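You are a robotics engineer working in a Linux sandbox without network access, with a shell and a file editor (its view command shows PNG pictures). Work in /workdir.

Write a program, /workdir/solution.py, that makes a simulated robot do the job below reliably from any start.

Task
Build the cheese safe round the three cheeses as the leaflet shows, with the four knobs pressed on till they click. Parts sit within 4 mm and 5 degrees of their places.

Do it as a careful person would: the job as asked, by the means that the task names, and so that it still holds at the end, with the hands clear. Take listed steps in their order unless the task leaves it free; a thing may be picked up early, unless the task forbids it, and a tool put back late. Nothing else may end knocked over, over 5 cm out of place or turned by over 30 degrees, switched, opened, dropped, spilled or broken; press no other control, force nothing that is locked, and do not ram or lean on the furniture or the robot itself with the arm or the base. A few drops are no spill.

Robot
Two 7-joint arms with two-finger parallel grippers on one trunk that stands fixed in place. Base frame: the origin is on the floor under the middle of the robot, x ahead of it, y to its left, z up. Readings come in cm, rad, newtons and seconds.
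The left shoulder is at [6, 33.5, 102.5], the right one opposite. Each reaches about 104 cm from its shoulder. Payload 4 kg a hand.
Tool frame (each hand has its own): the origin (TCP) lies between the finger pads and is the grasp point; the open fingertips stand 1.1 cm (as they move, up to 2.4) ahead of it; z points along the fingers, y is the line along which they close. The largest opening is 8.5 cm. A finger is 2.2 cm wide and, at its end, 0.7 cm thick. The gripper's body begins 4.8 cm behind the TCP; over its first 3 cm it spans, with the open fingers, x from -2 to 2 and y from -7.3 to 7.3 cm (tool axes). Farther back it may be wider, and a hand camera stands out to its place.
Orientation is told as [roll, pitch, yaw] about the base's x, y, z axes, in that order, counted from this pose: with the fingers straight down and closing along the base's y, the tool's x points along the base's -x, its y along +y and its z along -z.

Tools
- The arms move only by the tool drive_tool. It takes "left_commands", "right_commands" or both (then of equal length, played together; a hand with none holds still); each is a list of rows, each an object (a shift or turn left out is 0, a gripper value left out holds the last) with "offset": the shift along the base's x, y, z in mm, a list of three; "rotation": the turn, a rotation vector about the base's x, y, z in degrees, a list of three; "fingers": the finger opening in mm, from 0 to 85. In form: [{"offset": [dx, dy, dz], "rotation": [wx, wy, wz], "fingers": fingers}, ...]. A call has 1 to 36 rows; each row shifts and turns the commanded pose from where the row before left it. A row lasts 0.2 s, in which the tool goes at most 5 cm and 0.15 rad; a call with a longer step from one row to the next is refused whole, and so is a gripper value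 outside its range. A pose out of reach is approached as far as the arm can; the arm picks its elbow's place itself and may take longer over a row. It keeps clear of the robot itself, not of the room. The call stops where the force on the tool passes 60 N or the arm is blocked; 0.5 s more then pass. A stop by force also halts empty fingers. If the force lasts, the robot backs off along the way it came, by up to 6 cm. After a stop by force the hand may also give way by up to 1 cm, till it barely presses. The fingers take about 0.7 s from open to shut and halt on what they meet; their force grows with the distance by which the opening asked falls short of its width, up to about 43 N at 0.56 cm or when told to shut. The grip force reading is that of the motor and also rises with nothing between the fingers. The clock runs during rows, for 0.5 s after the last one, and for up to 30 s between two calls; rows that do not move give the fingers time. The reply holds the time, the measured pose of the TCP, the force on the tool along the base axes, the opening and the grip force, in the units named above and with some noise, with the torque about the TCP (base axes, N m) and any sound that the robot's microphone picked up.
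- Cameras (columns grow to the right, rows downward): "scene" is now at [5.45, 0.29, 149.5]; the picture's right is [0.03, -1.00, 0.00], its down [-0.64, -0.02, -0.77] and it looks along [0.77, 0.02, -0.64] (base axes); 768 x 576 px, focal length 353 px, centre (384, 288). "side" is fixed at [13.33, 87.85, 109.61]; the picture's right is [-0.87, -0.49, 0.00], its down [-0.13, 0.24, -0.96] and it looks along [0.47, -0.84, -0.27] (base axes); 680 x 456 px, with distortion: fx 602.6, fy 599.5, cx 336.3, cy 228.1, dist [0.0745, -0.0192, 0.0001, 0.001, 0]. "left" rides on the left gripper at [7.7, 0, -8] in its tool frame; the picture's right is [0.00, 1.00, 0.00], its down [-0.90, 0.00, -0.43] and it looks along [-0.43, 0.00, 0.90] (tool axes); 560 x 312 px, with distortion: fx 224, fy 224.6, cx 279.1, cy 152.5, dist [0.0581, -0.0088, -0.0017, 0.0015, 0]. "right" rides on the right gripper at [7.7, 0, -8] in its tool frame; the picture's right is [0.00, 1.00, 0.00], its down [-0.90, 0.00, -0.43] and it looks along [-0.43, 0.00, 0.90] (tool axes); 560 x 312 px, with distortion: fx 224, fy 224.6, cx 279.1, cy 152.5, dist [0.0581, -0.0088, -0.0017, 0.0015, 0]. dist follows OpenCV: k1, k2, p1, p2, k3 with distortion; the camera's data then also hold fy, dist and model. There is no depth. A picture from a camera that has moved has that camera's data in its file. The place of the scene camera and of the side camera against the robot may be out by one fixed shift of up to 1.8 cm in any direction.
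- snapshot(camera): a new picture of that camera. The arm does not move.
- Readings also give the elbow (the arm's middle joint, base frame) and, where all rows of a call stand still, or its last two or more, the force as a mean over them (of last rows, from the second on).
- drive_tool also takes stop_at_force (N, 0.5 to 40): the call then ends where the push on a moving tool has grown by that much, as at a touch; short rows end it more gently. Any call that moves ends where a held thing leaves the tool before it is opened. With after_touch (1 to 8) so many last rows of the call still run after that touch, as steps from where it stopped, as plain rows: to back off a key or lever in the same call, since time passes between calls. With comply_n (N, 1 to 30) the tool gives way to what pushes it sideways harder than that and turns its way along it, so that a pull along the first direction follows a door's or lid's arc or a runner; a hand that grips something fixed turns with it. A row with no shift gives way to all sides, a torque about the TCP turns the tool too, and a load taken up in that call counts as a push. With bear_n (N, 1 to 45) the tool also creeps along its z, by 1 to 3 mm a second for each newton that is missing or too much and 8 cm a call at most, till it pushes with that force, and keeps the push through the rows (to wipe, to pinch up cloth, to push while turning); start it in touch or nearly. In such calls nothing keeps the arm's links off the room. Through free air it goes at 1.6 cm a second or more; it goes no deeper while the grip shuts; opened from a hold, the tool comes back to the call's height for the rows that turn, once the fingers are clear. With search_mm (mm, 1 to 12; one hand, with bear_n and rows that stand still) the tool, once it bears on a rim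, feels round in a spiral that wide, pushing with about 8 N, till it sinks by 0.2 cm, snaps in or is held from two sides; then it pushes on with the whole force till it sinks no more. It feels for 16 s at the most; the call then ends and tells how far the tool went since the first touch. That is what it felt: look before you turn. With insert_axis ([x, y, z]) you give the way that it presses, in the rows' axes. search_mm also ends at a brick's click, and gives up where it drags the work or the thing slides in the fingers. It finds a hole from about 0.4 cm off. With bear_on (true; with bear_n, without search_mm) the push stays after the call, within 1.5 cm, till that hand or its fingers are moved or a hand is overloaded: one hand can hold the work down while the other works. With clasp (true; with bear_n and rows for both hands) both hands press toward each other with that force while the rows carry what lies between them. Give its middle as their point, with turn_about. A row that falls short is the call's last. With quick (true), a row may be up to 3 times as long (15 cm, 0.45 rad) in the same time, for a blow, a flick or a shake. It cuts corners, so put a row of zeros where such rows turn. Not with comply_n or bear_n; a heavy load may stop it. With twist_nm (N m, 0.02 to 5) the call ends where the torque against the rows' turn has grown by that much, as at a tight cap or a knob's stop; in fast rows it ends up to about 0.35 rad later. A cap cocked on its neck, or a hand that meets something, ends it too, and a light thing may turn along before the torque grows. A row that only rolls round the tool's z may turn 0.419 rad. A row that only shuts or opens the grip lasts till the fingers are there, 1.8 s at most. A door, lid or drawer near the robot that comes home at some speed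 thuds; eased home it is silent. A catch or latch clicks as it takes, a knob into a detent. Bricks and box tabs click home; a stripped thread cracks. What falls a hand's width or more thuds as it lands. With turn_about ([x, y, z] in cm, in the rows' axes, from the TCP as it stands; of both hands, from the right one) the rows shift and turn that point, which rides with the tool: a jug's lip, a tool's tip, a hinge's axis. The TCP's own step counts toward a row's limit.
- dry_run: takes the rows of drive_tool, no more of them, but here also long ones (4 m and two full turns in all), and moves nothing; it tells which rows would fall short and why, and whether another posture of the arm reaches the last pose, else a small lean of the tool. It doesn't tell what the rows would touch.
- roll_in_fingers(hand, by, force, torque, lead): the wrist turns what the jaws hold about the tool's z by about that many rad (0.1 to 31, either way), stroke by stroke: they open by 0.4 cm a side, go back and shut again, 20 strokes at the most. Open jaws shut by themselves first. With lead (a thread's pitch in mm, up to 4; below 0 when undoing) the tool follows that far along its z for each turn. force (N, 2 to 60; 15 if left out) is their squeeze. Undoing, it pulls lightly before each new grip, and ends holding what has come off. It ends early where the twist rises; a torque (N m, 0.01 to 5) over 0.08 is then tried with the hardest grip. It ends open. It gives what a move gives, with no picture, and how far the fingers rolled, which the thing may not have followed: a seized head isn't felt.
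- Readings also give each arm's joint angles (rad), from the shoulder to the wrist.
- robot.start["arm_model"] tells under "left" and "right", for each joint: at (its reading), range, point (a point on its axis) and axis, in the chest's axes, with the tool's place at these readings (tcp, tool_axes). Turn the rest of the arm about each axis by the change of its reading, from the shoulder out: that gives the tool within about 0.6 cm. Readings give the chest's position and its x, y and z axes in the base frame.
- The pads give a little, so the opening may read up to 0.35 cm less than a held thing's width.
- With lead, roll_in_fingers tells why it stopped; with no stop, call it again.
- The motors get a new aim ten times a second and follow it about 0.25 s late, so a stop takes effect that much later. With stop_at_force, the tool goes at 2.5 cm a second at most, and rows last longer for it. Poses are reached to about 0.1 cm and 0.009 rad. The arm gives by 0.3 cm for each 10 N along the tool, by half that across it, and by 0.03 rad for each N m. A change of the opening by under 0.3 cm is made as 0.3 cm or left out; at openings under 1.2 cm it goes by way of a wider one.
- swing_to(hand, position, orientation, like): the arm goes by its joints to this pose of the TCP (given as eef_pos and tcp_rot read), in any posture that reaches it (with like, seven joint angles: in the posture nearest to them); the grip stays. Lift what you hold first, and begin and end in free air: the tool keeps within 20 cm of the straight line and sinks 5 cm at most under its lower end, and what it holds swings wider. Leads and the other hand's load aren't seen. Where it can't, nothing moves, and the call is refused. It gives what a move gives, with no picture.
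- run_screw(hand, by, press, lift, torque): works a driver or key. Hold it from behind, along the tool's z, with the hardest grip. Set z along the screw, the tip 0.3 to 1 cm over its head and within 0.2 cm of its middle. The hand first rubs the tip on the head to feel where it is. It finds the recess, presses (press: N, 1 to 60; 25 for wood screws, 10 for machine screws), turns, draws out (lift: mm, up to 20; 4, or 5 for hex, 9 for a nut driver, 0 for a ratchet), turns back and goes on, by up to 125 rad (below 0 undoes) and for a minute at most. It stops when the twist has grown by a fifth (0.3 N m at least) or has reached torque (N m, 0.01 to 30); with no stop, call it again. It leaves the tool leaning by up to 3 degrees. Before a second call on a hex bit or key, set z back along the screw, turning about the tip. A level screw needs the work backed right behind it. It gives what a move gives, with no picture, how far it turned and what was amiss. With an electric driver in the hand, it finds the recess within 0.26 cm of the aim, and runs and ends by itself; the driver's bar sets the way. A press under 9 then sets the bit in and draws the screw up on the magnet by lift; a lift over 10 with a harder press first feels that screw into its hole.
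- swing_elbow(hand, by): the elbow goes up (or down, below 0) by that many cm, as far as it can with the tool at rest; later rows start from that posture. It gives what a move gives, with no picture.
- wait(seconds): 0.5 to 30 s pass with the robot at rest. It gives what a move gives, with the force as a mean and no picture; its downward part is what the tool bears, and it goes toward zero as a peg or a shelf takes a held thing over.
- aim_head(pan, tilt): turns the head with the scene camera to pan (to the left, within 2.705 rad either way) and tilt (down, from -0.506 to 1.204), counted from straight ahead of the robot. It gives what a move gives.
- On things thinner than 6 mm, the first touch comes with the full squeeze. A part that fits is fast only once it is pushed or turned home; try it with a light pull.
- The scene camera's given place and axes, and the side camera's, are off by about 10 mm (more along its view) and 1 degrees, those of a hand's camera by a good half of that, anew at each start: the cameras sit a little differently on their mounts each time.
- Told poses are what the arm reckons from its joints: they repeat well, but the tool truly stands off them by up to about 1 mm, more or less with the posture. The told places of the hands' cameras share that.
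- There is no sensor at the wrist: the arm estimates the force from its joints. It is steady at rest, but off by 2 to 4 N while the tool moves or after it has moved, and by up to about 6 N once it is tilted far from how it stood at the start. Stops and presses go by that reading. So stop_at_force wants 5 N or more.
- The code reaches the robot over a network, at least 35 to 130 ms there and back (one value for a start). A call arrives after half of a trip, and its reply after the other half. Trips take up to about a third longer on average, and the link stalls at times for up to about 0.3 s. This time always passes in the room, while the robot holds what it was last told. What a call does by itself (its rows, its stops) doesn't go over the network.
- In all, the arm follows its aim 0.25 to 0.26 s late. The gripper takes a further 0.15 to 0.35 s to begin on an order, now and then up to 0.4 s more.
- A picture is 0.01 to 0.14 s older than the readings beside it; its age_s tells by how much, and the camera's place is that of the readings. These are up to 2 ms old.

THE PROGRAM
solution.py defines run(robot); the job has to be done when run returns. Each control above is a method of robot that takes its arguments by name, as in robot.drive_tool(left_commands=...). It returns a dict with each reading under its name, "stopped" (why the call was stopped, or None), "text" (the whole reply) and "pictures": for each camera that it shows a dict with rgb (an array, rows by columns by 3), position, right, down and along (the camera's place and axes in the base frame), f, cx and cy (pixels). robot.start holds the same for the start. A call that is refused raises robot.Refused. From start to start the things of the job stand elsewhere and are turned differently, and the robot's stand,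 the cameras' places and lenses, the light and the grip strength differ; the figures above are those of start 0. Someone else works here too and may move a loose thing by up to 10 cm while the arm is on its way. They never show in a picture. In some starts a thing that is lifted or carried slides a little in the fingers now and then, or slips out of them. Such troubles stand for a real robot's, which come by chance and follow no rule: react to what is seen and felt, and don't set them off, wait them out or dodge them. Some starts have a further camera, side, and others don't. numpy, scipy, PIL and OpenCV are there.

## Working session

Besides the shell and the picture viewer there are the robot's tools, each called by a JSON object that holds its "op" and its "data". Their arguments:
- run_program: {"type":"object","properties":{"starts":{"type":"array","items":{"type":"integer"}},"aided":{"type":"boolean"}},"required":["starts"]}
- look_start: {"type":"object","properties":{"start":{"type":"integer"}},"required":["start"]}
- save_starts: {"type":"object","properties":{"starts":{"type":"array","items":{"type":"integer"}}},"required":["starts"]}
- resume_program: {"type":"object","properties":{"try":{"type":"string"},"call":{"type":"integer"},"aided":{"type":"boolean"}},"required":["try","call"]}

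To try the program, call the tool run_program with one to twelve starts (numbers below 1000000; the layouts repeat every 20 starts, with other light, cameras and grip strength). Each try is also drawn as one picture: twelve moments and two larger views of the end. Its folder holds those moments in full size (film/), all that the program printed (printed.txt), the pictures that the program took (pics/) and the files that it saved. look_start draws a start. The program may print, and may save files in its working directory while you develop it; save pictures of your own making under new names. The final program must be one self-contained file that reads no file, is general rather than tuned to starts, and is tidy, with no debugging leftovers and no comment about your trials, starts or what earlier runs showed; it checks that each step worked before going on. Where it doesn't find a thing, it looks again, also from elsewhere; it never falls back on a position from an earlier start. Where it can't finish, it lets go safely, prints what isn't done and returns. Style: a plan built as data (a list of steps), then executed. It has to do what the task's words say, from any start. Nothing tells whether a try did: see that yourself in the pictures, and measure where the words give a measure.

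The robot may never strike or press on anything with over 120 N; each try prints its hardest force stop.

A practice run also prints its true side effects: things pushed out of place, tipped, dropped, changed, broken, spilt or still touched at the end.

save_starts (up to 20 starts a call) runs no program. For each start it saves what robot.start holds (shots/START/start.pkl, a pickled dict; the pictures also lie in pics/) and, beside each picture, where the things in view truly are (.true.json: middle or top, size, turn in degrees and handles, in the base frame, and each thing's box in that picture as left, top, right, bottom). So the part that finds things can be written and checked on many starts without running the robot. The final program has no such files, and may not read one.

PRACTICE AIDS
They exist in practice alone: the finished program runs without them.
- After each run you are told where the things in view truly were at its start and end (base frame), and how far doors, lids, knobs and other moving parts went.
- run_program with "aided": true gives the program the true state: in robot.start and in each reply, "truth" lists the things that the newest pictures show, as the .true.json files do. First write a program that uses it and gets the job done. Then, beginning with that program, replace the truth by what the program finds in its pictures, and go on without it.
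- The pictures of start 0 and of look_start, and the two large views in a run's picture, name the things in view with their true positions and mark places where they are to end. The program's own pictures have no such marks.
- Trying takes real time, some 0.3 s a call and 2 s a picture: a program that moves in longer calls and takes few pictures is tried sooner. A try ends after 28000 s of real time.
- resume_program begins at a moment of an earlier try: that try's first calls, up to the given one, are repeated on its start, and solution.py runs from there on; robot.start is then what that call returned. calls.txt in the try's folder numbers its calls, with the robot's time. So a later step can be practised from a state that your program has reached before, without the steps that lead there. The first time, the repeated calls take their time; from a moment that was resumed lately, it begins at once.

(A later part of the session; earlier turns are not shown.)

```bash
cd /workdir && wc -l dev/src/*.py dev/hooks.py && cat dev/build.py dev/hooks.py
```

```text
   93 dev/src/a_geometry.py
  126 dev/src/b_shapes.py
  156 dev/src/c_parts.py
  254 dev/src/d_vision.py
  159 dev/src/e_arm.py
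  400 dev/src/f_job.py
   71 dev/hooks.py
 1259 total
import glob,sys
s='\n\n'.join(open(f).read().strip('\n')+'\n' for f in sorted(glob.glob('/workdir/dev/src/*.py')))
if 'final' not in sys.argv:
    s+=open('/workdir/dev/hooks.py').read()
    for f in sys.argv[1:]: s+='\n'+open(f).read()
open('/workdir/solution.py','w').write(s); compile(s,'solution.py','exec'); print(len(s.splitlines()),'lines')


# ======== development hooks (not part of the final program)
import pickle, time, traceback, functools, inspect as _insp
_LOG=open('log.txt','w'); _SN=[]; _ST={'n':0,'step':'','truth':None,'job':None,'t0':time.time()}
np.set_printoptions(precision=2,suppress=True,linewidth=200)
def log(*a): print(*a,file=_LOG,flush=True)
def ps(T): return '(%.2f %.2f %.2f y%.1f t%.1f)'%(*T[:3,3],yaw_of(T),tilt_of(T))
def six(T): return '[%.2f %.2f %.2f | %.1f %.1f %.1f]'%(*T[:3,3],*rotation_vector(T))
_call=Link.call
def _c(self,tool,**a):
    r=_call(self,tool,**a); _ST['n']+=1
    if 'truth' in r: _ST['truth']=r['truth']
    extra={k:v for k,v in r.items() if k not in self.robot.start and 'allow a turn' not in k and 'mean force' not in k and k!='truth'}
    h=a.get('hand') or ('left' if 'left_commands' in a else 'right')
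    rows=a.get(h+'_commands',[])
    if r['stopped'] or extra or 'stop_at_force' in a or 'bear_n' in a or (rows and 'fingers' in rows[0] and rows[0]['fingers']<84):
        log('    #%d'%_ST['n'],'t%.0f'%r['clock'],h[0],{k:v for k,v in a.items() if 'commands' not in k} or rows[0].get('fingers',''),r[h+'_eef_pos'],'F',r[h+'_force'],'w',r[h+'_width'],r[h+'_grip_force'],str(r['stopped'] or '')[:150],str(extra or '')[:260])
    return r
Link.call=_c
def _p(self,camera):
    self.call('wait',seconds=0.5); r=self.robot.snapshot(camera=camera); _ST['n']+=1
    p=r['pictures'][camera]; q=dict(p); job=_ST['job']
    q.update(cam=camera,name=_ST['step'],truth=r.get('truth'),last={k:v for k,v in self.readings.items() if k not in('pictures','truth','text')},
             mount=job.arms[camera].mount if camera in job.arms else np.eye(4),floor=job.floor,call=_ST['n'],
             loose=[(x.kind.name,x.pose) for x in job.loose],built=[(x.kind.name,x.pose) for x in job.built])
    _SN.append(q); _ST['pic']=len(_SN)-1
    if r.get('truth'): _ST['truth']=r['truth']
    return p
Link.picture=_p
_fit=fit
def fit(*a,**k):
    s=_fit(*a,**k); _ST.setdefault('fits',[]).append(s); return s
def _wrap(cls,name,after):
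    f=getattr(cls,name)
    @functools.wraps(f)
    def g(self,*a,**k):
        _ST['fits']=[]; r=f(self,*a,**k); after(self,r,*a,**k); return r
    setattr(cls,name,g)
def _sup(): return ' '.join('%.2f'%s.support for s in sorted(_ST['fits'],key=lambda s:-s.support)[:5])
def _tr(name): return [(t['centre'],t['yaw'],t['tilt']) for t in (_ST['truth'] or []) if name in t['name']]
_wrap(Job,'recognise',lambda s,r,view,kind,*a,**k: log('  p%d'%_ST['pic'],'recognise',kind.name,[ps(x.pose)+'%.2f'%x.support for x in r],'|',_sup()))
_wrap(Job,'see_safe',lambda s,r,*a,**k: log('  p%d'%_ST['pic'],'safe',r,ps(s.floor),_sup(),_tr('floor')))
def _held(s,r,view,kind,ih,*a,**k):
    _SN[-1]['held']=(kind.name,ih,r); log('  p%d'%_ST['pic'],'held',six(inverse(ih)@r),' '.join('%.2f'%x.support for x in _ST['fits']))
_wrap(Job,'see_held',_held)
_wrap(Job,'choose',lambda s,r,*a: log('  choose',ps(r.part.pose),'pick h%.0f lean %.0f pitch %.0f -> h%.0f cost %.1f'%(heading_of(r.tool),tilt_of(r.grip),r.pitch,heading_of(s.floor@r.seat@r.grip),r.cost)))
_wrap(Job,'inspect',lambda s,r,part,*a: log('  p%d'%_ST['pic'],'inspect',six(r[0]),'%.2f'%r[1],_tr(part.kind.name)))
_wrap(Job,'hints',lambda s,r,*a: log('  p%d'%_ST['pic'],'hints',[x[:2,3].round(0).tolist() for x in r[:8]]))
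_set=Arm.settle
def _s(self,goal,point,*a):
    n=_ST['n']; _set(self,goal,point,*a); log('    settle',_ST['n']-n,(apply(self.pose,point)-apply(goal,point)),'J',np.round(self.reading('joint angles'),1))
Arm.settle=_s
_cal=calibrate
def calibrate(*a):
    r=_cal(*a); log('  calibrate',six(r[0]),ps(r[1]),'%.3f'%r[2]); return r
_init=Job.__init__
def _i(self,robot): _init(self,robot); _ST['job']=self
Job.__init__=_i
def _step(st):
    def act(job,*a):
        _ST['step']=st.what; log('== %s  (call %d, %.0f s real)'%(st.what,_ST['n'],time.time()-_ST['t0']))
        try: return getattr(Job,st.action.__name__)(job,*a)
        except Trouble as e: log('  TROUBLE',repr(e)); raise
    return Step(st.what,act,st.arguments)
PLAN=[_step(s) for s in PLAN]
_run=run
def run(robot):
    try: _run(robot)
    except Exception: log(traceback.format_exc()); raise
    finally: pickle.dump(_SN,open('snaps.pkl','wb')); log('calls',_ST['n'],'real %.0f'%(time.time()-_ST['t0']))
```

```bash
cd /workdir && cat dev/src/a_geometry.py dev/src/b_shapes.py dev/src/c_parts.py
```

```text
"""Builds the cheese safe round the three cheeses, as its leaflet shows.

Lengths are in cm and angles in degrees. A pose is a 4 x 4 matrix in the base frame.
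"""
import itertools
from contextlib import contextmanager
from dataclasses import dataclass
from functools import cache, cached_property

import cv2
import numpy as np
from scipy.spatial import ConvexHull
from scipy.spatial.transform import Rotation


# ---------------------------------------------------------------- poses

def shift(x=0.0, y=0.0, z=0.0):
    pose = np.eye(4)
    pose[:3, 3] = x, y, z
    return pose


def turn(x=0.0, y=0.0, z=0.0):
    """The pose that turns by this rotation vector."""
    pose = np.eye(4)
    pose[:3, :3] = cv2.Rodrigues(np.radians([x, y, z]))[0]
    return pose


def nudge(six):
    return shift(*six[:3]) @ turn(*six[3:])


def inverse(pose):
    return np.linalg.inv(pose)


def apply(pose, points):
    return np.asarray(points, float) @ pose[:3, :3].T + pose[:3, 3]


def rotation_vector(pose):
    return Rotation.from_matrix(pose[:3, :3]).as_rotvec(degrees=True)


def yaw_of(pose):
    """The direction of a pose's x, read from its y so that a lean about y leaves it alone."""
    return np.degrees(np.arctan2(-pose[0, 1], pose[1, 1]))


def tilt_of(pose):
    return np.degrees(np.arccos(np.clip(abs(pose[2, 2]), 0, 1)))


def level(pose):
    return shift(*pose[:3, 3]) @ turn(z=yaw_of(pose))


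def wrap(angle, period=360):
    return (angle + period / 2) % period - period / 2


def apart(a, b):
    """The level distance between two poses."""
    return np.linalg.norm(a[:2, 3] - b[:2, 3])


def unit(vectors):
    return vectors / (np.linalg.norm(vectors, axis=-1, keepdims=True) + 1e-9)


def solve(residuals, spread, start=None, rounds=4):
    """Robust least squares, each unknown held to zero by its prior spread.

    The residuals are in units of their own error. Returns the unknowns and the spread left in them.
    """
    spread = np.asarray(spread, float)
    free = np.flatnonzero(spread)
    x = np.zeros(len(spread)) if start is None else start.copy()
    now = residuals(x)
    slopes = np.stack([(residuals(x + np.eye(len(x))[k] * 0.01) - now) / 0.01 for k in free], 1)
    prior = np.diag(spread[free] ** -2.0)
    for k in range(rounds):
        scale = max(1.0, 1.5 * np.median(abs(now))) if k == 0 else 1.0
        weighted = slopes.T / (1 + (now / scale) ** 2)
        normal = weighted @ slopes + prior
        x[free] -= np.linalg.solve(normal, weighted @ now + prior @ x[free])
        now = residuals(x)
    left = np.zeros(len(x))
    left[free] = np.sqrt(np.diag(np.linalg.inv(normal)))
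    return x, left


# ---------------------------------------------------------------- what the parts look like

def oblong(x, y, centre=(0, 0)):
    return np.array([(x, y), (-x, y), (-x, -y), (x, -y)]) / 2 + centre


def circle(radius, centre=(0, 0), count=24):
    angles = np.linspace(0, 2 * np.pi, count, endpoint=False)
    return radius * np.c_[np.cos(angles), np.sin(angles)] + centre


def rounded(side, radius):
    arcs = circle(radius, count=16)
    return np.array([corner + arcs[(4 * k + n) % 16]
                     for k, corner in enumerate(oblong(side - 2 * radius, side - 2 * radius))
                     for n in range(5)])


def at_height(outline, z):
    return np.c_[outline, np.full(len(outline), z)]


def along(path, step):
    """Evenly spaced points on a path, off its corners, and the path's direction at each."""
    legs = np.diff(path, axis=0)
    ends = np.r_[0, np.cumsum(np.linalg.norm(legs, axis=1))]
    count = max(1, round(ends[-1] / step))
    places = (np.arange(count) + 0.5) * ends[-1] / count
    leg = np.searchsorted(ends, places) - 1
    return path[leg] + unit(legs[leg]) * (places - ends[leg])[:, None], unit(legs[leg])


class Shape:
    """Convex bodies that hide what lies behind them, with the edges and colours that they show."""

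    def __init__(self, step=0.5):
        self.step, self.height = step, 0.0
        self.faces, self.clouds, self.lines, self.patches = [], [], [], []

    def body(self, corners):
        self.height = max(self.height, corners[:, 2].max())
        self.faces.append(np.unique(ConvexHull(corners).equations.round(5), axis=0))
        return self

    def block(self, outline, bottom, top):
        return self.body(np.r_[at_height(outline, bottom), at_height(outline, top)])

    def line(self, a, b, step=None):
        self.lines.append(along(np.array([a, b], float), step or self.step))
        return self

    def polygon(self, corners, step=None):
        for a, b in zip(corners, np.roll(corners, -1, 0)):
            self.line(a, b, step)
        return self

    def curve(self, path, step=None):
        self.lines.append(along(np.r_[path, path[:1]], step or self.step))
        return self

    def uprights(self, outline, bottom, top, step=None):
        for x, y in outline:
            self.line((x, y, bottom), (x, y, top), step)
        return self

    def prism(self, outline, bottom, top):
        self.block(outline, bottom, top).uprights(outline, bottom, top)
        return self.polygon(at_height(outline, top)).polygon(at_height(outline, bottom))

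    def turned(self, profile, centre=(0, 0), step=None):
        """A round body from its (radius, height) rings; its edge is its outline as seen."""
        rings = lambda count: np.concatenate([at_height(circle(r, centre, count), z) for r, z in profile])
        self.clouds.append((rings(36), step or self.step))
        return self.body(rings(12))

    def patch(self, colour, points, present=True):
        """Points where a colour shows, or where it must have ended."""
        self.patches.append((colour, np.asarray(points, float), present))
        return self

    def edges(self, eye):
        """Points on the edges, and their directions, for an eye in the shape's own frame."""
        lines = list(self.lines)
        for cloud, step in self.clouds:
            ahead = unit(cloud.mean(0) - eye)
            sideways = np.linalg.svd(ahead[None])[2][1:]
            flat = (cloud - eye) @ sideways.T / ((cloud - eye) @ ahead)[:, None]
            ring = cv2.convexHull(flat.astype(np.float32), returnPoints=False)[:, 0]
            lines.append(along(cloud[np.r_[ring, ring[0]]], step))
        return tuple(np.concatenate(column) for column in zip(*lines))

    def hides(self, eye, points, margin):
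        """Which points the bodies, grown by the margin, hide from the eye."""
        hidden = np.zeros(len(points), bool)
        for faces in self.faces:
            height = faces[:, :3] @ eye + faces[:, 3] - margin
            rate = (points - eye) @ faces[:, :3].T
            crossing = -height / np.where(abs(rate) < 1e-9, 1e-9, rate)
            enters = np.where(rate < 0, crossing, 0).max(1)
            leaves = np.where(rate >= 0, crossing, 1).min(1)
            hidden |= enters < np.minimum(leaves, 1)
        return hidden

    def holds(self, points, margin):
        """Whether any of the points lies within the margin of a body."""
        return any(((points @ faces[:, :3].T + faces[:, 3]).max(1) < margin).any() for faces in self.faces)


class Assembly:
    """Shapes fixed to each other. The last flat one among them lends its colours to a search."""

    def __init__(self, members):
        self.members = members
        shape, pose = max(members, key=lambda member: ("oak" in (p[0] for p in member[0].patches), member[1][2, 3]))
        self.patches = [(colour, apply(pose, points), present) for colour, points, present in shape.patches]

    def edges(self, eye):
        found = [(shape.edges(apply(inverse(pose), eye)), pose) for shape, pose in self.members]
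        return (np.concatenate([apply(pose, points) for (points, _), pose in found]),
                np.concatenate([directions @ pose[:3, :3].T for (_, directions), pose in found]))

    def hides(self, eye, points, margin):
        return np.any([shape.hides(apply(inverse(pose), eye), apply(inverse(pose), points), margin)
                       for shape, pose in self.members], 0)


# A part's frame has its origin under its middle and z up. In the safe, x points to the back
# and y to the left, as the robot sees it.

TABLE = 74.0
TRAY = TABLE + 0.4
FLOOR_HEIGHT = 2.6
SOCKETS = oblong(14.4, 14.4)
TENON, POST_TOP, PIN_TIP = 1.7, 11.7, 14.1
PIN = (0.6, 0.6)
ROOF_HOLES = oblong(15.6, 15.6)
ROOF_THICKNESS = 1.2


def floor_shape():
    outline = rounded(19.0, 0.9)
    shape = Shape(1.5).block(outline, 0, FLOOR_HEIGHT).curve(at_height(outline, FLOOR_HEIGHT))
    for centre in SOCKETS:
        shape.polygon(at_height(oblong(1.26, 1.26, centre), FLOOR_HEIGHT), 0.35)
    shape.patch("dark", at_height(SOCKETS, FLOOR_HEIGHT))
    return shape.patch("oak", at_height(np.r_[circle(7.5, count=4), circle(3.5, count=4)], FLOOR_HEIGHT))


def post_shape():
    """The pin stands toward +x and +y, the grooves face -x and -y."""
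    h, g, d = 1.1, 0.34, 0.5
    outline = np.array([(h, h), (-h, h), (-h, g), (-d, g), (-d, -g), (-h, -g), (-h, -h),
                        (-g, -h), (-g, -d), (g, -d), (g, -h), (h, -h)])
    body = oblong(2 * h, 2 * h)
    shape = Shape(0.4).block(body, TENON, POST_TOP).polygon(at_height(outline, POST_TOP))
    shape.uprights([c for c in outline if abs(c).max() == h], TENON, POST_TOP, 0.9)
    shape.polygon(at_height(body, TENON))
    shape.turned([(0.4, POST_TOP), (0.4, PIN_TIP - 0.4), (0.22, PIN_TIP)], PIN, 0.3)
    shape.patch("walnut", [(0, 0, z) for z in (6, 7.5, 9, 10.5)])
    return shape.patch("beech", [(*PIN, PIN_TIP - 0.9)])


def pane_shape(height, colour, depth):
    outline = oblong(0.48, 13.24)
    shape = Shape(0.8).block(outline, 0, height).uprights(outline, height - 6, height)
    shape.polygon(at_height(outline, height))
    for y in (-6.62, 6.62):
        shape.line((-0.2, y, height), (0.2, y, height), 0.08)
    shape.patch(colour, [(0, y, height - depth) for y in (-6, -3, 0, 3, 6)])
    return shape.patch(colour, [(0, y, height) for y in (-7.6, 7.6)], present=False)


def dome(radius, height, fillet):
    return [(radius - fillet * (1 - np.cos(a)), height - fillet * (1 - np.sin(a)))
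            for a in np.linspace(0, np.pi / 2, 5)]


def knob_shape():
    shape = Shape(0.22).turned([(0.9, 0), (1.02, 0.25)] + dome(1.05, 2.0, 0.55))
    return shape.patch("brass", at_height(circle(0.5, count=5), 1.0))


def roof_shape():
    outline = rounded(18.2, 0.8)
    shape = Shape(1.2).block(outline, 0, ROOF_THICKNESS).curve(at_height(outline, ROOF_THICKNESS))
    for centre in ROOF_HOLES:
        shape.curve(at_height(circle(0.48, centre), ROOF_THICKNESS), 0.3)
    shape.polygon(at_height(oblong(0.83, 13.6, (-7.2, 0)), ROOF_THICKNESS), 0.7)
    shape.turned([(1.2, 2.1), (1.49, 2.4)] + dome(1.49, 4.2, 0.45), step=0.5)
    shape.patch("oak", at_height(oblong(9, 11), ROOF_THICKNESS))
    return shape.patch("walnut", [(0, 0, 3)])


def camembert_shape():
    shape = Shape(0.4).turned([(2.62, 0), (2.69, 0.1)] + dome(2.69, 2.57, 0.2))
    shape.patch("white", at_height(circle(1.7, count=6), 2.5))
    return shape.patch("white", at_height(circle(3.8, count=8), 2.5), present=False)


def wedge_shape():
    """The tip points to -x."""
    outline = np.array([(-2.59, 0.21), (-2.59, -0.21)] +
                       [(2.59 - 0.23 * s * s, 1.78 * s) for s in np.linspace(-1, 1, 5)])
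    shape = Shape(0.35).block(outline, 0, 3.2).uprights(outline[[0, 1, 2, -1]], 0, 3.2, 0.6)
    shape.polygon(at_height(outline, 3.2)).polygon(at_height(outline, 0), 0.6)
    shape.patch("cream", [(-1.3, 0, 3.2), (-0.3, 0, 3.2), (0.7, 0, 3.2), (1.7, 0.7, 3.2), (1.7, -0.7, 3.2)])
    return shape.patch("cream", at_height(circle(3.8, count=8), 3.2), present=False)


def gouda_shape():
    """The waxed end points to +x."""
    outline = oblong(4.6, 2.8)
    shape = Shape(0.35).block(outline, 0, 2.6).uprights(outline, 0, 2.6, 0.6)
    shape.polygon(at_height(outline, 2.6)).polygon(at_height(outline, 0), 0.6)
    return shape.patch("yellow", at_height(oblong(3, 1.4), 2.6))


def pad_reach(opening):
    """How far the fingertips stand ahead of the TCP."""
    return np.sqrt(5.7 ** 2 - (opening / 2 - 0.5) ** 2) - 3.35


def finger_shape(opening):
    """The fingers and their links in the tool's frame, as far as the hand's camera sees them."""
    shape, tip, inner = Shape(), pad_reach(opening), opening / 2
    for side in (1, -1):
        shape.block(oblong(2.2, 1.4, (0, side * (inner + 0.85))), tip - 3.8, tip)
        shape.block(oblong(3.9, 4.6, (0, side * (inner + 2.3))), -9, tip - 3.6)
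    return shape


def hand_points(opening):
    """Points all over the hand, in the tool's frame."""
    tip, inner = pad_reach(opening), opening / 2
    boxes = [((-1.1, inner, tip - 0.6), (1.1, inner + 0.7, tip)),
             ((-1.1, inner, tip - 3.7), (1.1, inner + 1.4, tip - 0.6)),
             ((-1.9, inner, -4.8), (1.9, min(inner + 4.2, 7.3), tip - 3.7)),
             ((-2, 0, -8), (2, 7.3, -4.8)), ((-5.5, 0, -12), (4, 4.5, -8)), ((6.3, 0, -11.7), (10, 1.3, -8))]
    half = np.concatenate([list(itertools.product(*(np.linspace(a, b, int((b - a) / 0.9) + 2) for a, b in zip(*box))))
                           for box in boxes])
    return np.r_[half, half * (1, -1, 1)]


@dataclass(frozen=True)
class Kind:
    """A kind of part, and how it is handled."""
    name: str
    shape: Shape
    hand: str
    count: int
    period: float           # the turn after which it looks the same; 0 if it is round
    yaw_step: float         # of the search
    hold: float = 0.0       # the height at which the pads take it
    bite: float = 0.0       # how far the fingertips reach below that
    headings: tuple = ()    # where on it the hand's camera may stand
    width: float = 0.0      # between the pads
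    play: float = 1.8       # how much wider the fingers open round it
    squeeze: float = 9.0    # how much closer than its width they are asked to go
    stands: float = 0.0     # how far it rises till it is free of what it stands in
    entry: float = 0.0      # the height over its seat at which it meets the safe
    glance: tuple = (0, 0, 0)   # from there: toward the camera, sideways and up, for the last look
    wobble: float = 0.0     # how far it may lean where it stands


ALL_ROUND = (0, 90, 180, 270)
FLOOR = Kind("floor", floor_shape(), "right", 1, 90, 4)
POST = Kind("post", post_shape(), "right", 4, 360, 15, 10.0, 1.5, ALL_ROUND, 2.2,
            stands=2.2, entry=TENON, glance=(-1.5, 0, 2.5), wobble=2)
PANEL = Kind("panel", pane_shape(9.8, "ivory", 0.05), "right", 3, 180, 3, 9.1, 0.9, (90, 270), 0.48,
             stands=2.5, entry=10.0, glance=(0, 3.5, 3), wobble=2)
DOOR = Kind("door", pane_shape(13.4, "green", 0.8), "right", 1, 180, 3, 12.7, 0.8, (90, 270), 0.48,
            stands=2.5, entry=11.2, glance=(0, 3.5, 2), wobble=4)
KNOB = Kind("knob", knob_shape(), "right", 4, 0, 360, 1.1, 0.7, ALL_ROUND, 2.08,
            entry=1.2, glance=(-2.5, 0, 1.5))
ROOF = Kind("roof", roof_shape(), "left", 1, 360, 4, 3.1, 1.1, ALL_ROUND, 2.98,
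            entry=2.4, glance=(0, 15, 1.5))
CAMEMBERT = Kind("camembert", camembert_shape(), "left", 1, 0, 360, 1.7, 0.8, ALL_ROUND, 5.4, glance=(0, 0, 7))
WEDGE = Kind("wedge", wedge_shape(), "left", 1, 360, 10, 1.9, 1.0, (90, 270), 5.2, glance=(0, 0, 7))
GOUDA = Kind("gouda", gouda_shape(), "left", 1, 360, 10, 1.7, 0.8, (0, 180), 2.8, glance=(0, 0, 7))
PARTS = (POST, KNOB, PANEL, DOOR, ROOF, GOUDA, CAMEMBERT, WEDGE)
```

```bash
cd /workdir && cat dev/src/d_vision.py
```

```text
# ---------------------------------------------------------------- seeing

EDGE_ERROR = 0.5    # pixels
FAINT_EDGE = 0.02   # change per pixel, as a share of the brightness
BEARINGS = 12       # the edge directions that the search tells apart

# The bounds of log(red / green), log(green / blue) and log(brightness / that of the wood in view).
COLOURS = {"dark": ((-9, -9, -9), (9, 9, -0.7)),
           "oak": ((0.2, 0.36, -0.45), (0.45, 0.7, 0.3)),
           "walnut": ((0.25, 0.15, -2.6), (1.0, 0.9, -0.45)),
           "beech": ((0.08, 0.22, -0.7), (0.28, 0.55, 0.45)),
           "ivory": ((0.0, 0.04, 0.15), (0.13, 0.26, 1.0)),
           "green": ((-1.5, -0.1, -2.5), (-0.15, 1.5, 0.1)),
           "brass": ((0.0, 0.75, -1.3), (0.6, 9, 0.4)),
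           "white": ((-0.02, -0.02, 0.25), (0.12, 0.13, 1.0)),
           "cream": ((-0.03, 0.14, 0.05), (0.13, 0.42, 0.9)),
           "yellow": ((0.0, 0.55, -0.2), (0.36, 1.4, 0.7)),
           "wax": ((0.8, -9, -9), (9, 0.5, 0.0))}


def sample(image, pixels, outside=0):
    return cv2.remap(image, pixels.astype(np.float32), None, cv2.INTER_LINEAR, borderValue=(outside,) * 3)


class View:
    """One picture and its camera. `blockers` are the (shape, pose) pairs that may hide things."""

    def __init__(self, picture, mount=np.eye(4), blockers=()):
        self.image = picture["rgb"].astype(np.float32)
        self.size = np.array(self.image.shape[1::-1])
        self.told = shift(*picture["position"])
        self.told[:3, :3] = np.array([picture["right"], picture["down"], picture["along"]]).T
        self.camera = self.told @ mount
        self.focal = np.array([picture["f"], picture.get("fy", picture["f"])])
        self.centre = np.array([picture["cx"], picture["cy"]])
        self.distortion = picture.get("dist", np.zeros(5))
        self.blockers = list(blockers)

    @property
    def eye(self):
        return self.camera[:3, 3]

    @contextmanager
    def among(self, blockers):
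        own = self.blockers
        self.blockers = own + list(blockers)
        try:
            yield
        finally:
            self.blockers = own

    def project(self, points, camera=None):
        camera = self.camera if camera is None else camera
        local = (points - camera[:3, 3]) @ camera[:3, :3]
        depth = np.maximum(local[..., 2], 1e-3)
        x, y = local[..., 0] / depth, local[..., 1] / depth
        k1, k2, p1, p2, _ = self.distortion
        r2 = np.minimum(x * x + y * y, 3.0)
        swell = 1 + r2 * (k1 + k2 * r2)
        return np.stack([x * swell + 2 * p1 * x * y + p2 * (r2 + 2 * x * x),
                         y * swell + 2 * p2 * x * y + p1 * (r2 + 2 * y * y)], -1) * self.focal + self.centre

    def unhidden(self, shape, pose, points):
        """Which of a shape's own points neither it nor anything else hides."""
        clear = ~shape.hides(apply(inverse(pose), self.eye), points, -0.02)
        for other, place in self.blockers:
            local = inverse(place)
            clear &= ~other.hides(apply(local, self.eye), apply(local @ pose, points), 0.12)
        return clear

    def edges(self, shape, pose):
        """The visible edge points of a shape, their pixels and the normals there."""
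        points, directions = shape.edges(apply(inverse(pose), self.eye))
        pixels = self.project(apply(pose, points))
        run = self.project(apply(pose, points + 0.05 * directions)) - pixels
        keep = self.unhidden(shape, pose, points) & ((pixels > 3) & (pixels < self.size - 4)).all(1)
        return points[keep], pixels[keep], unit(run[keep]) @ np.array([[0, 1.0], [-1, 0]])

    @cached_property
    def tones(self):
        smooth = cv2.GaussianBlur(self.image, (0, 0), 0.6) + 4
        red, green, blue = np.log(smooth).transpose(2, 0, 1)
        tones = np.dstack([red - green, green - blue, np.log(smooth.mean(2))])
        wood = (tones[..., 0] > 0.08) & (tones[..., 1] > 0.28) & (tones[..., 2] > np.percentile(tones[..., 2], 30))
        tones[..., 2] -= min(np.median(tones[..., 2][wood]) if wood.any() else 5.0, 5.2)
        return tones

    def likeness(self, colour, points):
        """How well the picture has this colour at these points, from 0 to 1."""
        tones = sample(self.tones, self.project(points), outside=99)
        low, high = COLOURS[colour]
        beyond = (tones - np.clip(tones, low, high)) / (0.05, 0.07, 0.15)
        return np.exp(-0.5 * (beyond ** 2).sum(-1))

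    @cached_property
    def edginess(self):
        """For each direction and pixel, how clearly an edge runs there, from 0 to 1."""
        smooth = cv2.GaussianBlur(self.image, (0, 0), 0.7)
        faint = 1.5 * FAINT_EDGE * (np.linalg.norm(cv2.blur(smooth, (5, 5)), axis=2) + 60)
        dx, dy = (cv2.Sobel(smooth, -1, k, 1 - k, scale=1 / 8) for k in (1, 0))
        xx, xy, yy = (cv2.GaussianBlur((a * b).sum(2), (0, 0), 0.8) for a, b in ((dx, dx), (dx, dy), (dy, dy)))
        angles = np.arange(BEARINGS)[:, None, None] * 2 * np.pi / BEARINGS
        across = (xx - yy) * np.cos(angles).astype(np.float32) + 2 * xy * np.sin(angles).astype(np.float32)
        return np.maximum(across, 0) / (xx + yy + faint ** 2)


class Marks:
    """Where the edges of a shape were found in a view, within `reach` pixels of a pose."""

    def __init__(self, view, shape, pose, reach):
        self.view = view
        self.points, pixels, self.normals = view.edges(shape, pose)
        self.tried = len(pixels)
        offsets, found = self.trace(pixels, reach) if self.tried else (np.zeros(0), np.zeros(0, bool))
        self.places = ((pixels * self.normals).sum(1) + offsets)[found]
        self.points, self.normals = self.points[found], self.normals[found]

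    def trace(self, pixels, reach):
        steps = np.arange(-reach - 1.5, reach + 1.6, 0.5)
        across = pixels[:, None] + steps[:, None] * self.normals[:, None]
        sideways = self.normals[:, None, ::-1] * (1, -1)
        colours = sum(sample(self.view.image, across + k * sideways) for k in (-1, 0, 1)) / 3
        slope = np.linalg.norm(colours[:, 4:] - colours[:, :-4], axis=2) / 2
        before, here, after = slope[:, :-2], slope[:, 1:-1], slope[:, 2:]
        steps = steps[3:-3]
        peaks = np.where((here >= before) & (here > after), here, 0)
        best = (peaks * np.exp(-(steps / reach) ** 2)).argmax(1)
        before, here, after, peak = (a[np.arange(len(best)), best] for a in (before, here, after, peaks))
        between = 0.25 * (before - after) / np.minimum(before - 2 * here + after, -1e-6)
        brightness = np.linalg.norm(colours, axis=2).mean(1) + 60
        return steps[best] + np.clip(between, -0.5, 0.5), peak > FAINT_EDGE * brightness

    def errors(self, pose, camera=None):
        pixels = self.view.project(apply(pose, self.points), camera)
        return ((pixels * self.normals).sum(1) - self.places) / EDGE_ERROR


@dataclass
class Sighting:
    pose: np.ndarray
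    support: float      # the share of the expected edges that were found
    spread: np.ndarray


def fit(views, shape, pose, spread, pivot=None, reaches=(4, 3, 2, 2)):
    """Moves a shape onto the edges in the views, by about `spread` in the pivot's frame."""
    pivot = pose if pivot is None else pivot
    local = inverse(pivot) @ pose
    total = np.zeros(6)
    for reach in reaches:
        marks = [Marks(view, shape, pivot @ nudge(total) @ local, reach) for view in views]
        errors = lambda six: np.concatenate([m.errors(pivot @ nudge(six) @ local) for m in marks])
        if sum(len(m.places) for m in marks) < 8:
            return Sighting(pose, 0.0, np.asarray(spread, float))
        total, left = solve(errors, spread, start=total)
    support = np.exp(-errors(total) ** 2 / 4).sum() / sum(m.tried for m in marks)
    return Sighting(pivot @ nudge(total) @ local, support, left)


def colour_match(view, shape, pose):
    shares = [(view.likeness(colour, apply(pose, points)[None]).mean(), present)
              for colour, points, present in shape.patches]
    return np.prod([share if present else 1 - share for share, present in shares]) ** (1 / len(shares))


def search(view, shape, centre, radius, attitudes, count):
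    """The likeliest rough poses of a shape that rests in one of the attitudes near the centre."""
    distance = np.linalg.norm(view.eye - centre)
    step = 1.5 * distance / view.focal[0]
    inner = int(radius / step)
    rim = int(max(np.linalg.norm(points, axis=1).max() for _, points, _ in shape.patches) / step) + 1
    ticks = np.arange(-inner - rim, inner + rim + 1) * step
    grid = np.dstack(np.meshgrid(ticks, ticks, 0, indexing="ij")) + centre

    @cache
    def plan(colour, height):
        return view.likeness(colour, grid + (0, 0, height))

    span, found = 2 * inner + 1, []
    for attitude in attitudes:
        colours = 1
        for colour, points, present in shape.patches:
            share = 0
            for x, y, z in apply(attitude, points):
                i, j = rim + round(x / step), rim + round(y / step)
                share += plan(colour, round(z, 1))[i:i + span, j:j + span] / len(points)
            colours *= np.maximum(share if present else 1 - share, 0) ** (1 / len(shape.patches))
        likely = colours > max(0.5, 0.7 * colours.max())
        places, colours = grid[rim:-rim, rim:-rim][likely], colours[likely]
        tiles = np.round((places - centre)[:, :2] / (0.25 * distance)) @ (1, 1000)
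        for tile in np.unique(tiles):
            here = places[tiles == tile]
            scores = edge_match(view, shape, attitude, here) * colours[tiles == tile]
            found += [(scores[k], shift(*here[k]) @ attitude) for k in peaks(scores, here, count)]
    poses = []
    for score, pose in sorted(found, key=lambda entry: -entry[0]):
        if score > 0.1 and all(apart(pose, p) > 1 or np.trace(pose.T[:3, :3] @ p[:3, :3]) < 2.7 for p in poses):
            poses.append(pose)
            if len(poses) == count:
                break
    return poses


def edge_match(view, shape, attitude, places):
    """How well a shape's edges lie on the picture's, at each of some places near each other."""
    points, _, normals = view.edges(shape, shift(*places.mean(0)) @ attitude)
    if len(points) < 8:
        return np.zeros(len(places))
    some = slice(None, None, len(points) // 70 + 1)
    pixels = view.project(places[:, None] + apply(attitude, points[some]))
    column, row = np.clip(pixels.round().astype(int), 0, view.size - 1).transpose(2, 0, 1)
    bearing = np.round(np.arctan2(normals[some, 1], normals[some, 0]) / np.pi * BEARINGS).astype(int) % BEARINGS
    return view.edginess[bearing, row, column].mean(1)


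def peaks(scores, places, count):
    scores = scores.copy()
    while count and scores.max() > 0:
        best = scores.argmax()
        scores[np.linalg.norm(places - places[best], axis=1) < 1] = 0
        count -= 1
        yield best


def detect(view, shape, centre, radius, attitudes, count=1, wobble=0.0, is_round=False):
    """Searches, fits and ranks: the best distinct sightings of a shape, each scored by edges and colours."""
    sightings = []
    for pose in search(view, shape, np.asarray(centre, float), radius, attitudes, 4 * count + 3):
        top = apply(pose, shape.patches[0][1]).mean(0)
        seen = fit([view], shape, pose, [0.5, 0.5, 0.1, wobble, wobble, 0 if is_round else 4], shift(*top), (3, 2, 2))
        seen.support *= np.sqrt(colour_match(view, shape, seen.pose))
        sightings.append(seen)
    distinct = []
    for seen in sorted(sightings, key=lambda s: -s.support):
        if all(apart(seen.pose, other.pose) > 2 for other in distinct):
            distinct.append(seen)
    return distinct[:count]


def calibrate(views, shape, poses):
    """How a hand's camera truly sits on its mount, and the pose of the level shape that the views show."""
    marks = [Marks(view, shape, pose, 2) for view, pose in zip(views, poses)]
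    guess = shift(*np.mean([pose[:2, 3] for pose in poses], 0), TABLE) @ turn(z=yaw_of(poses[0]))

    def errors(x):
        return np.concatenate([m.errors(shift(*x[12 + 3 * k:15 + 3 * k]) @ guess @ nudge(x[6:12]),
                                        m.view.told @ nudge(x[:6])) for k, m in enumerate(marks)])

    spread = np.array([0.6] * 3 + [0.7] * 3 + [2, 2, 0.05, 0, 0, 3] + [0.025] * (3 * len(views)))
    x = solve(lambda x: errors(x) / 30, spread * 30)[0]
    x = solve(errors, spread, start=x, rounds=8)[0]
    return nudge(x[:6]), guess @ nudge(x[6:12]), abs(x[12:]).max()
```

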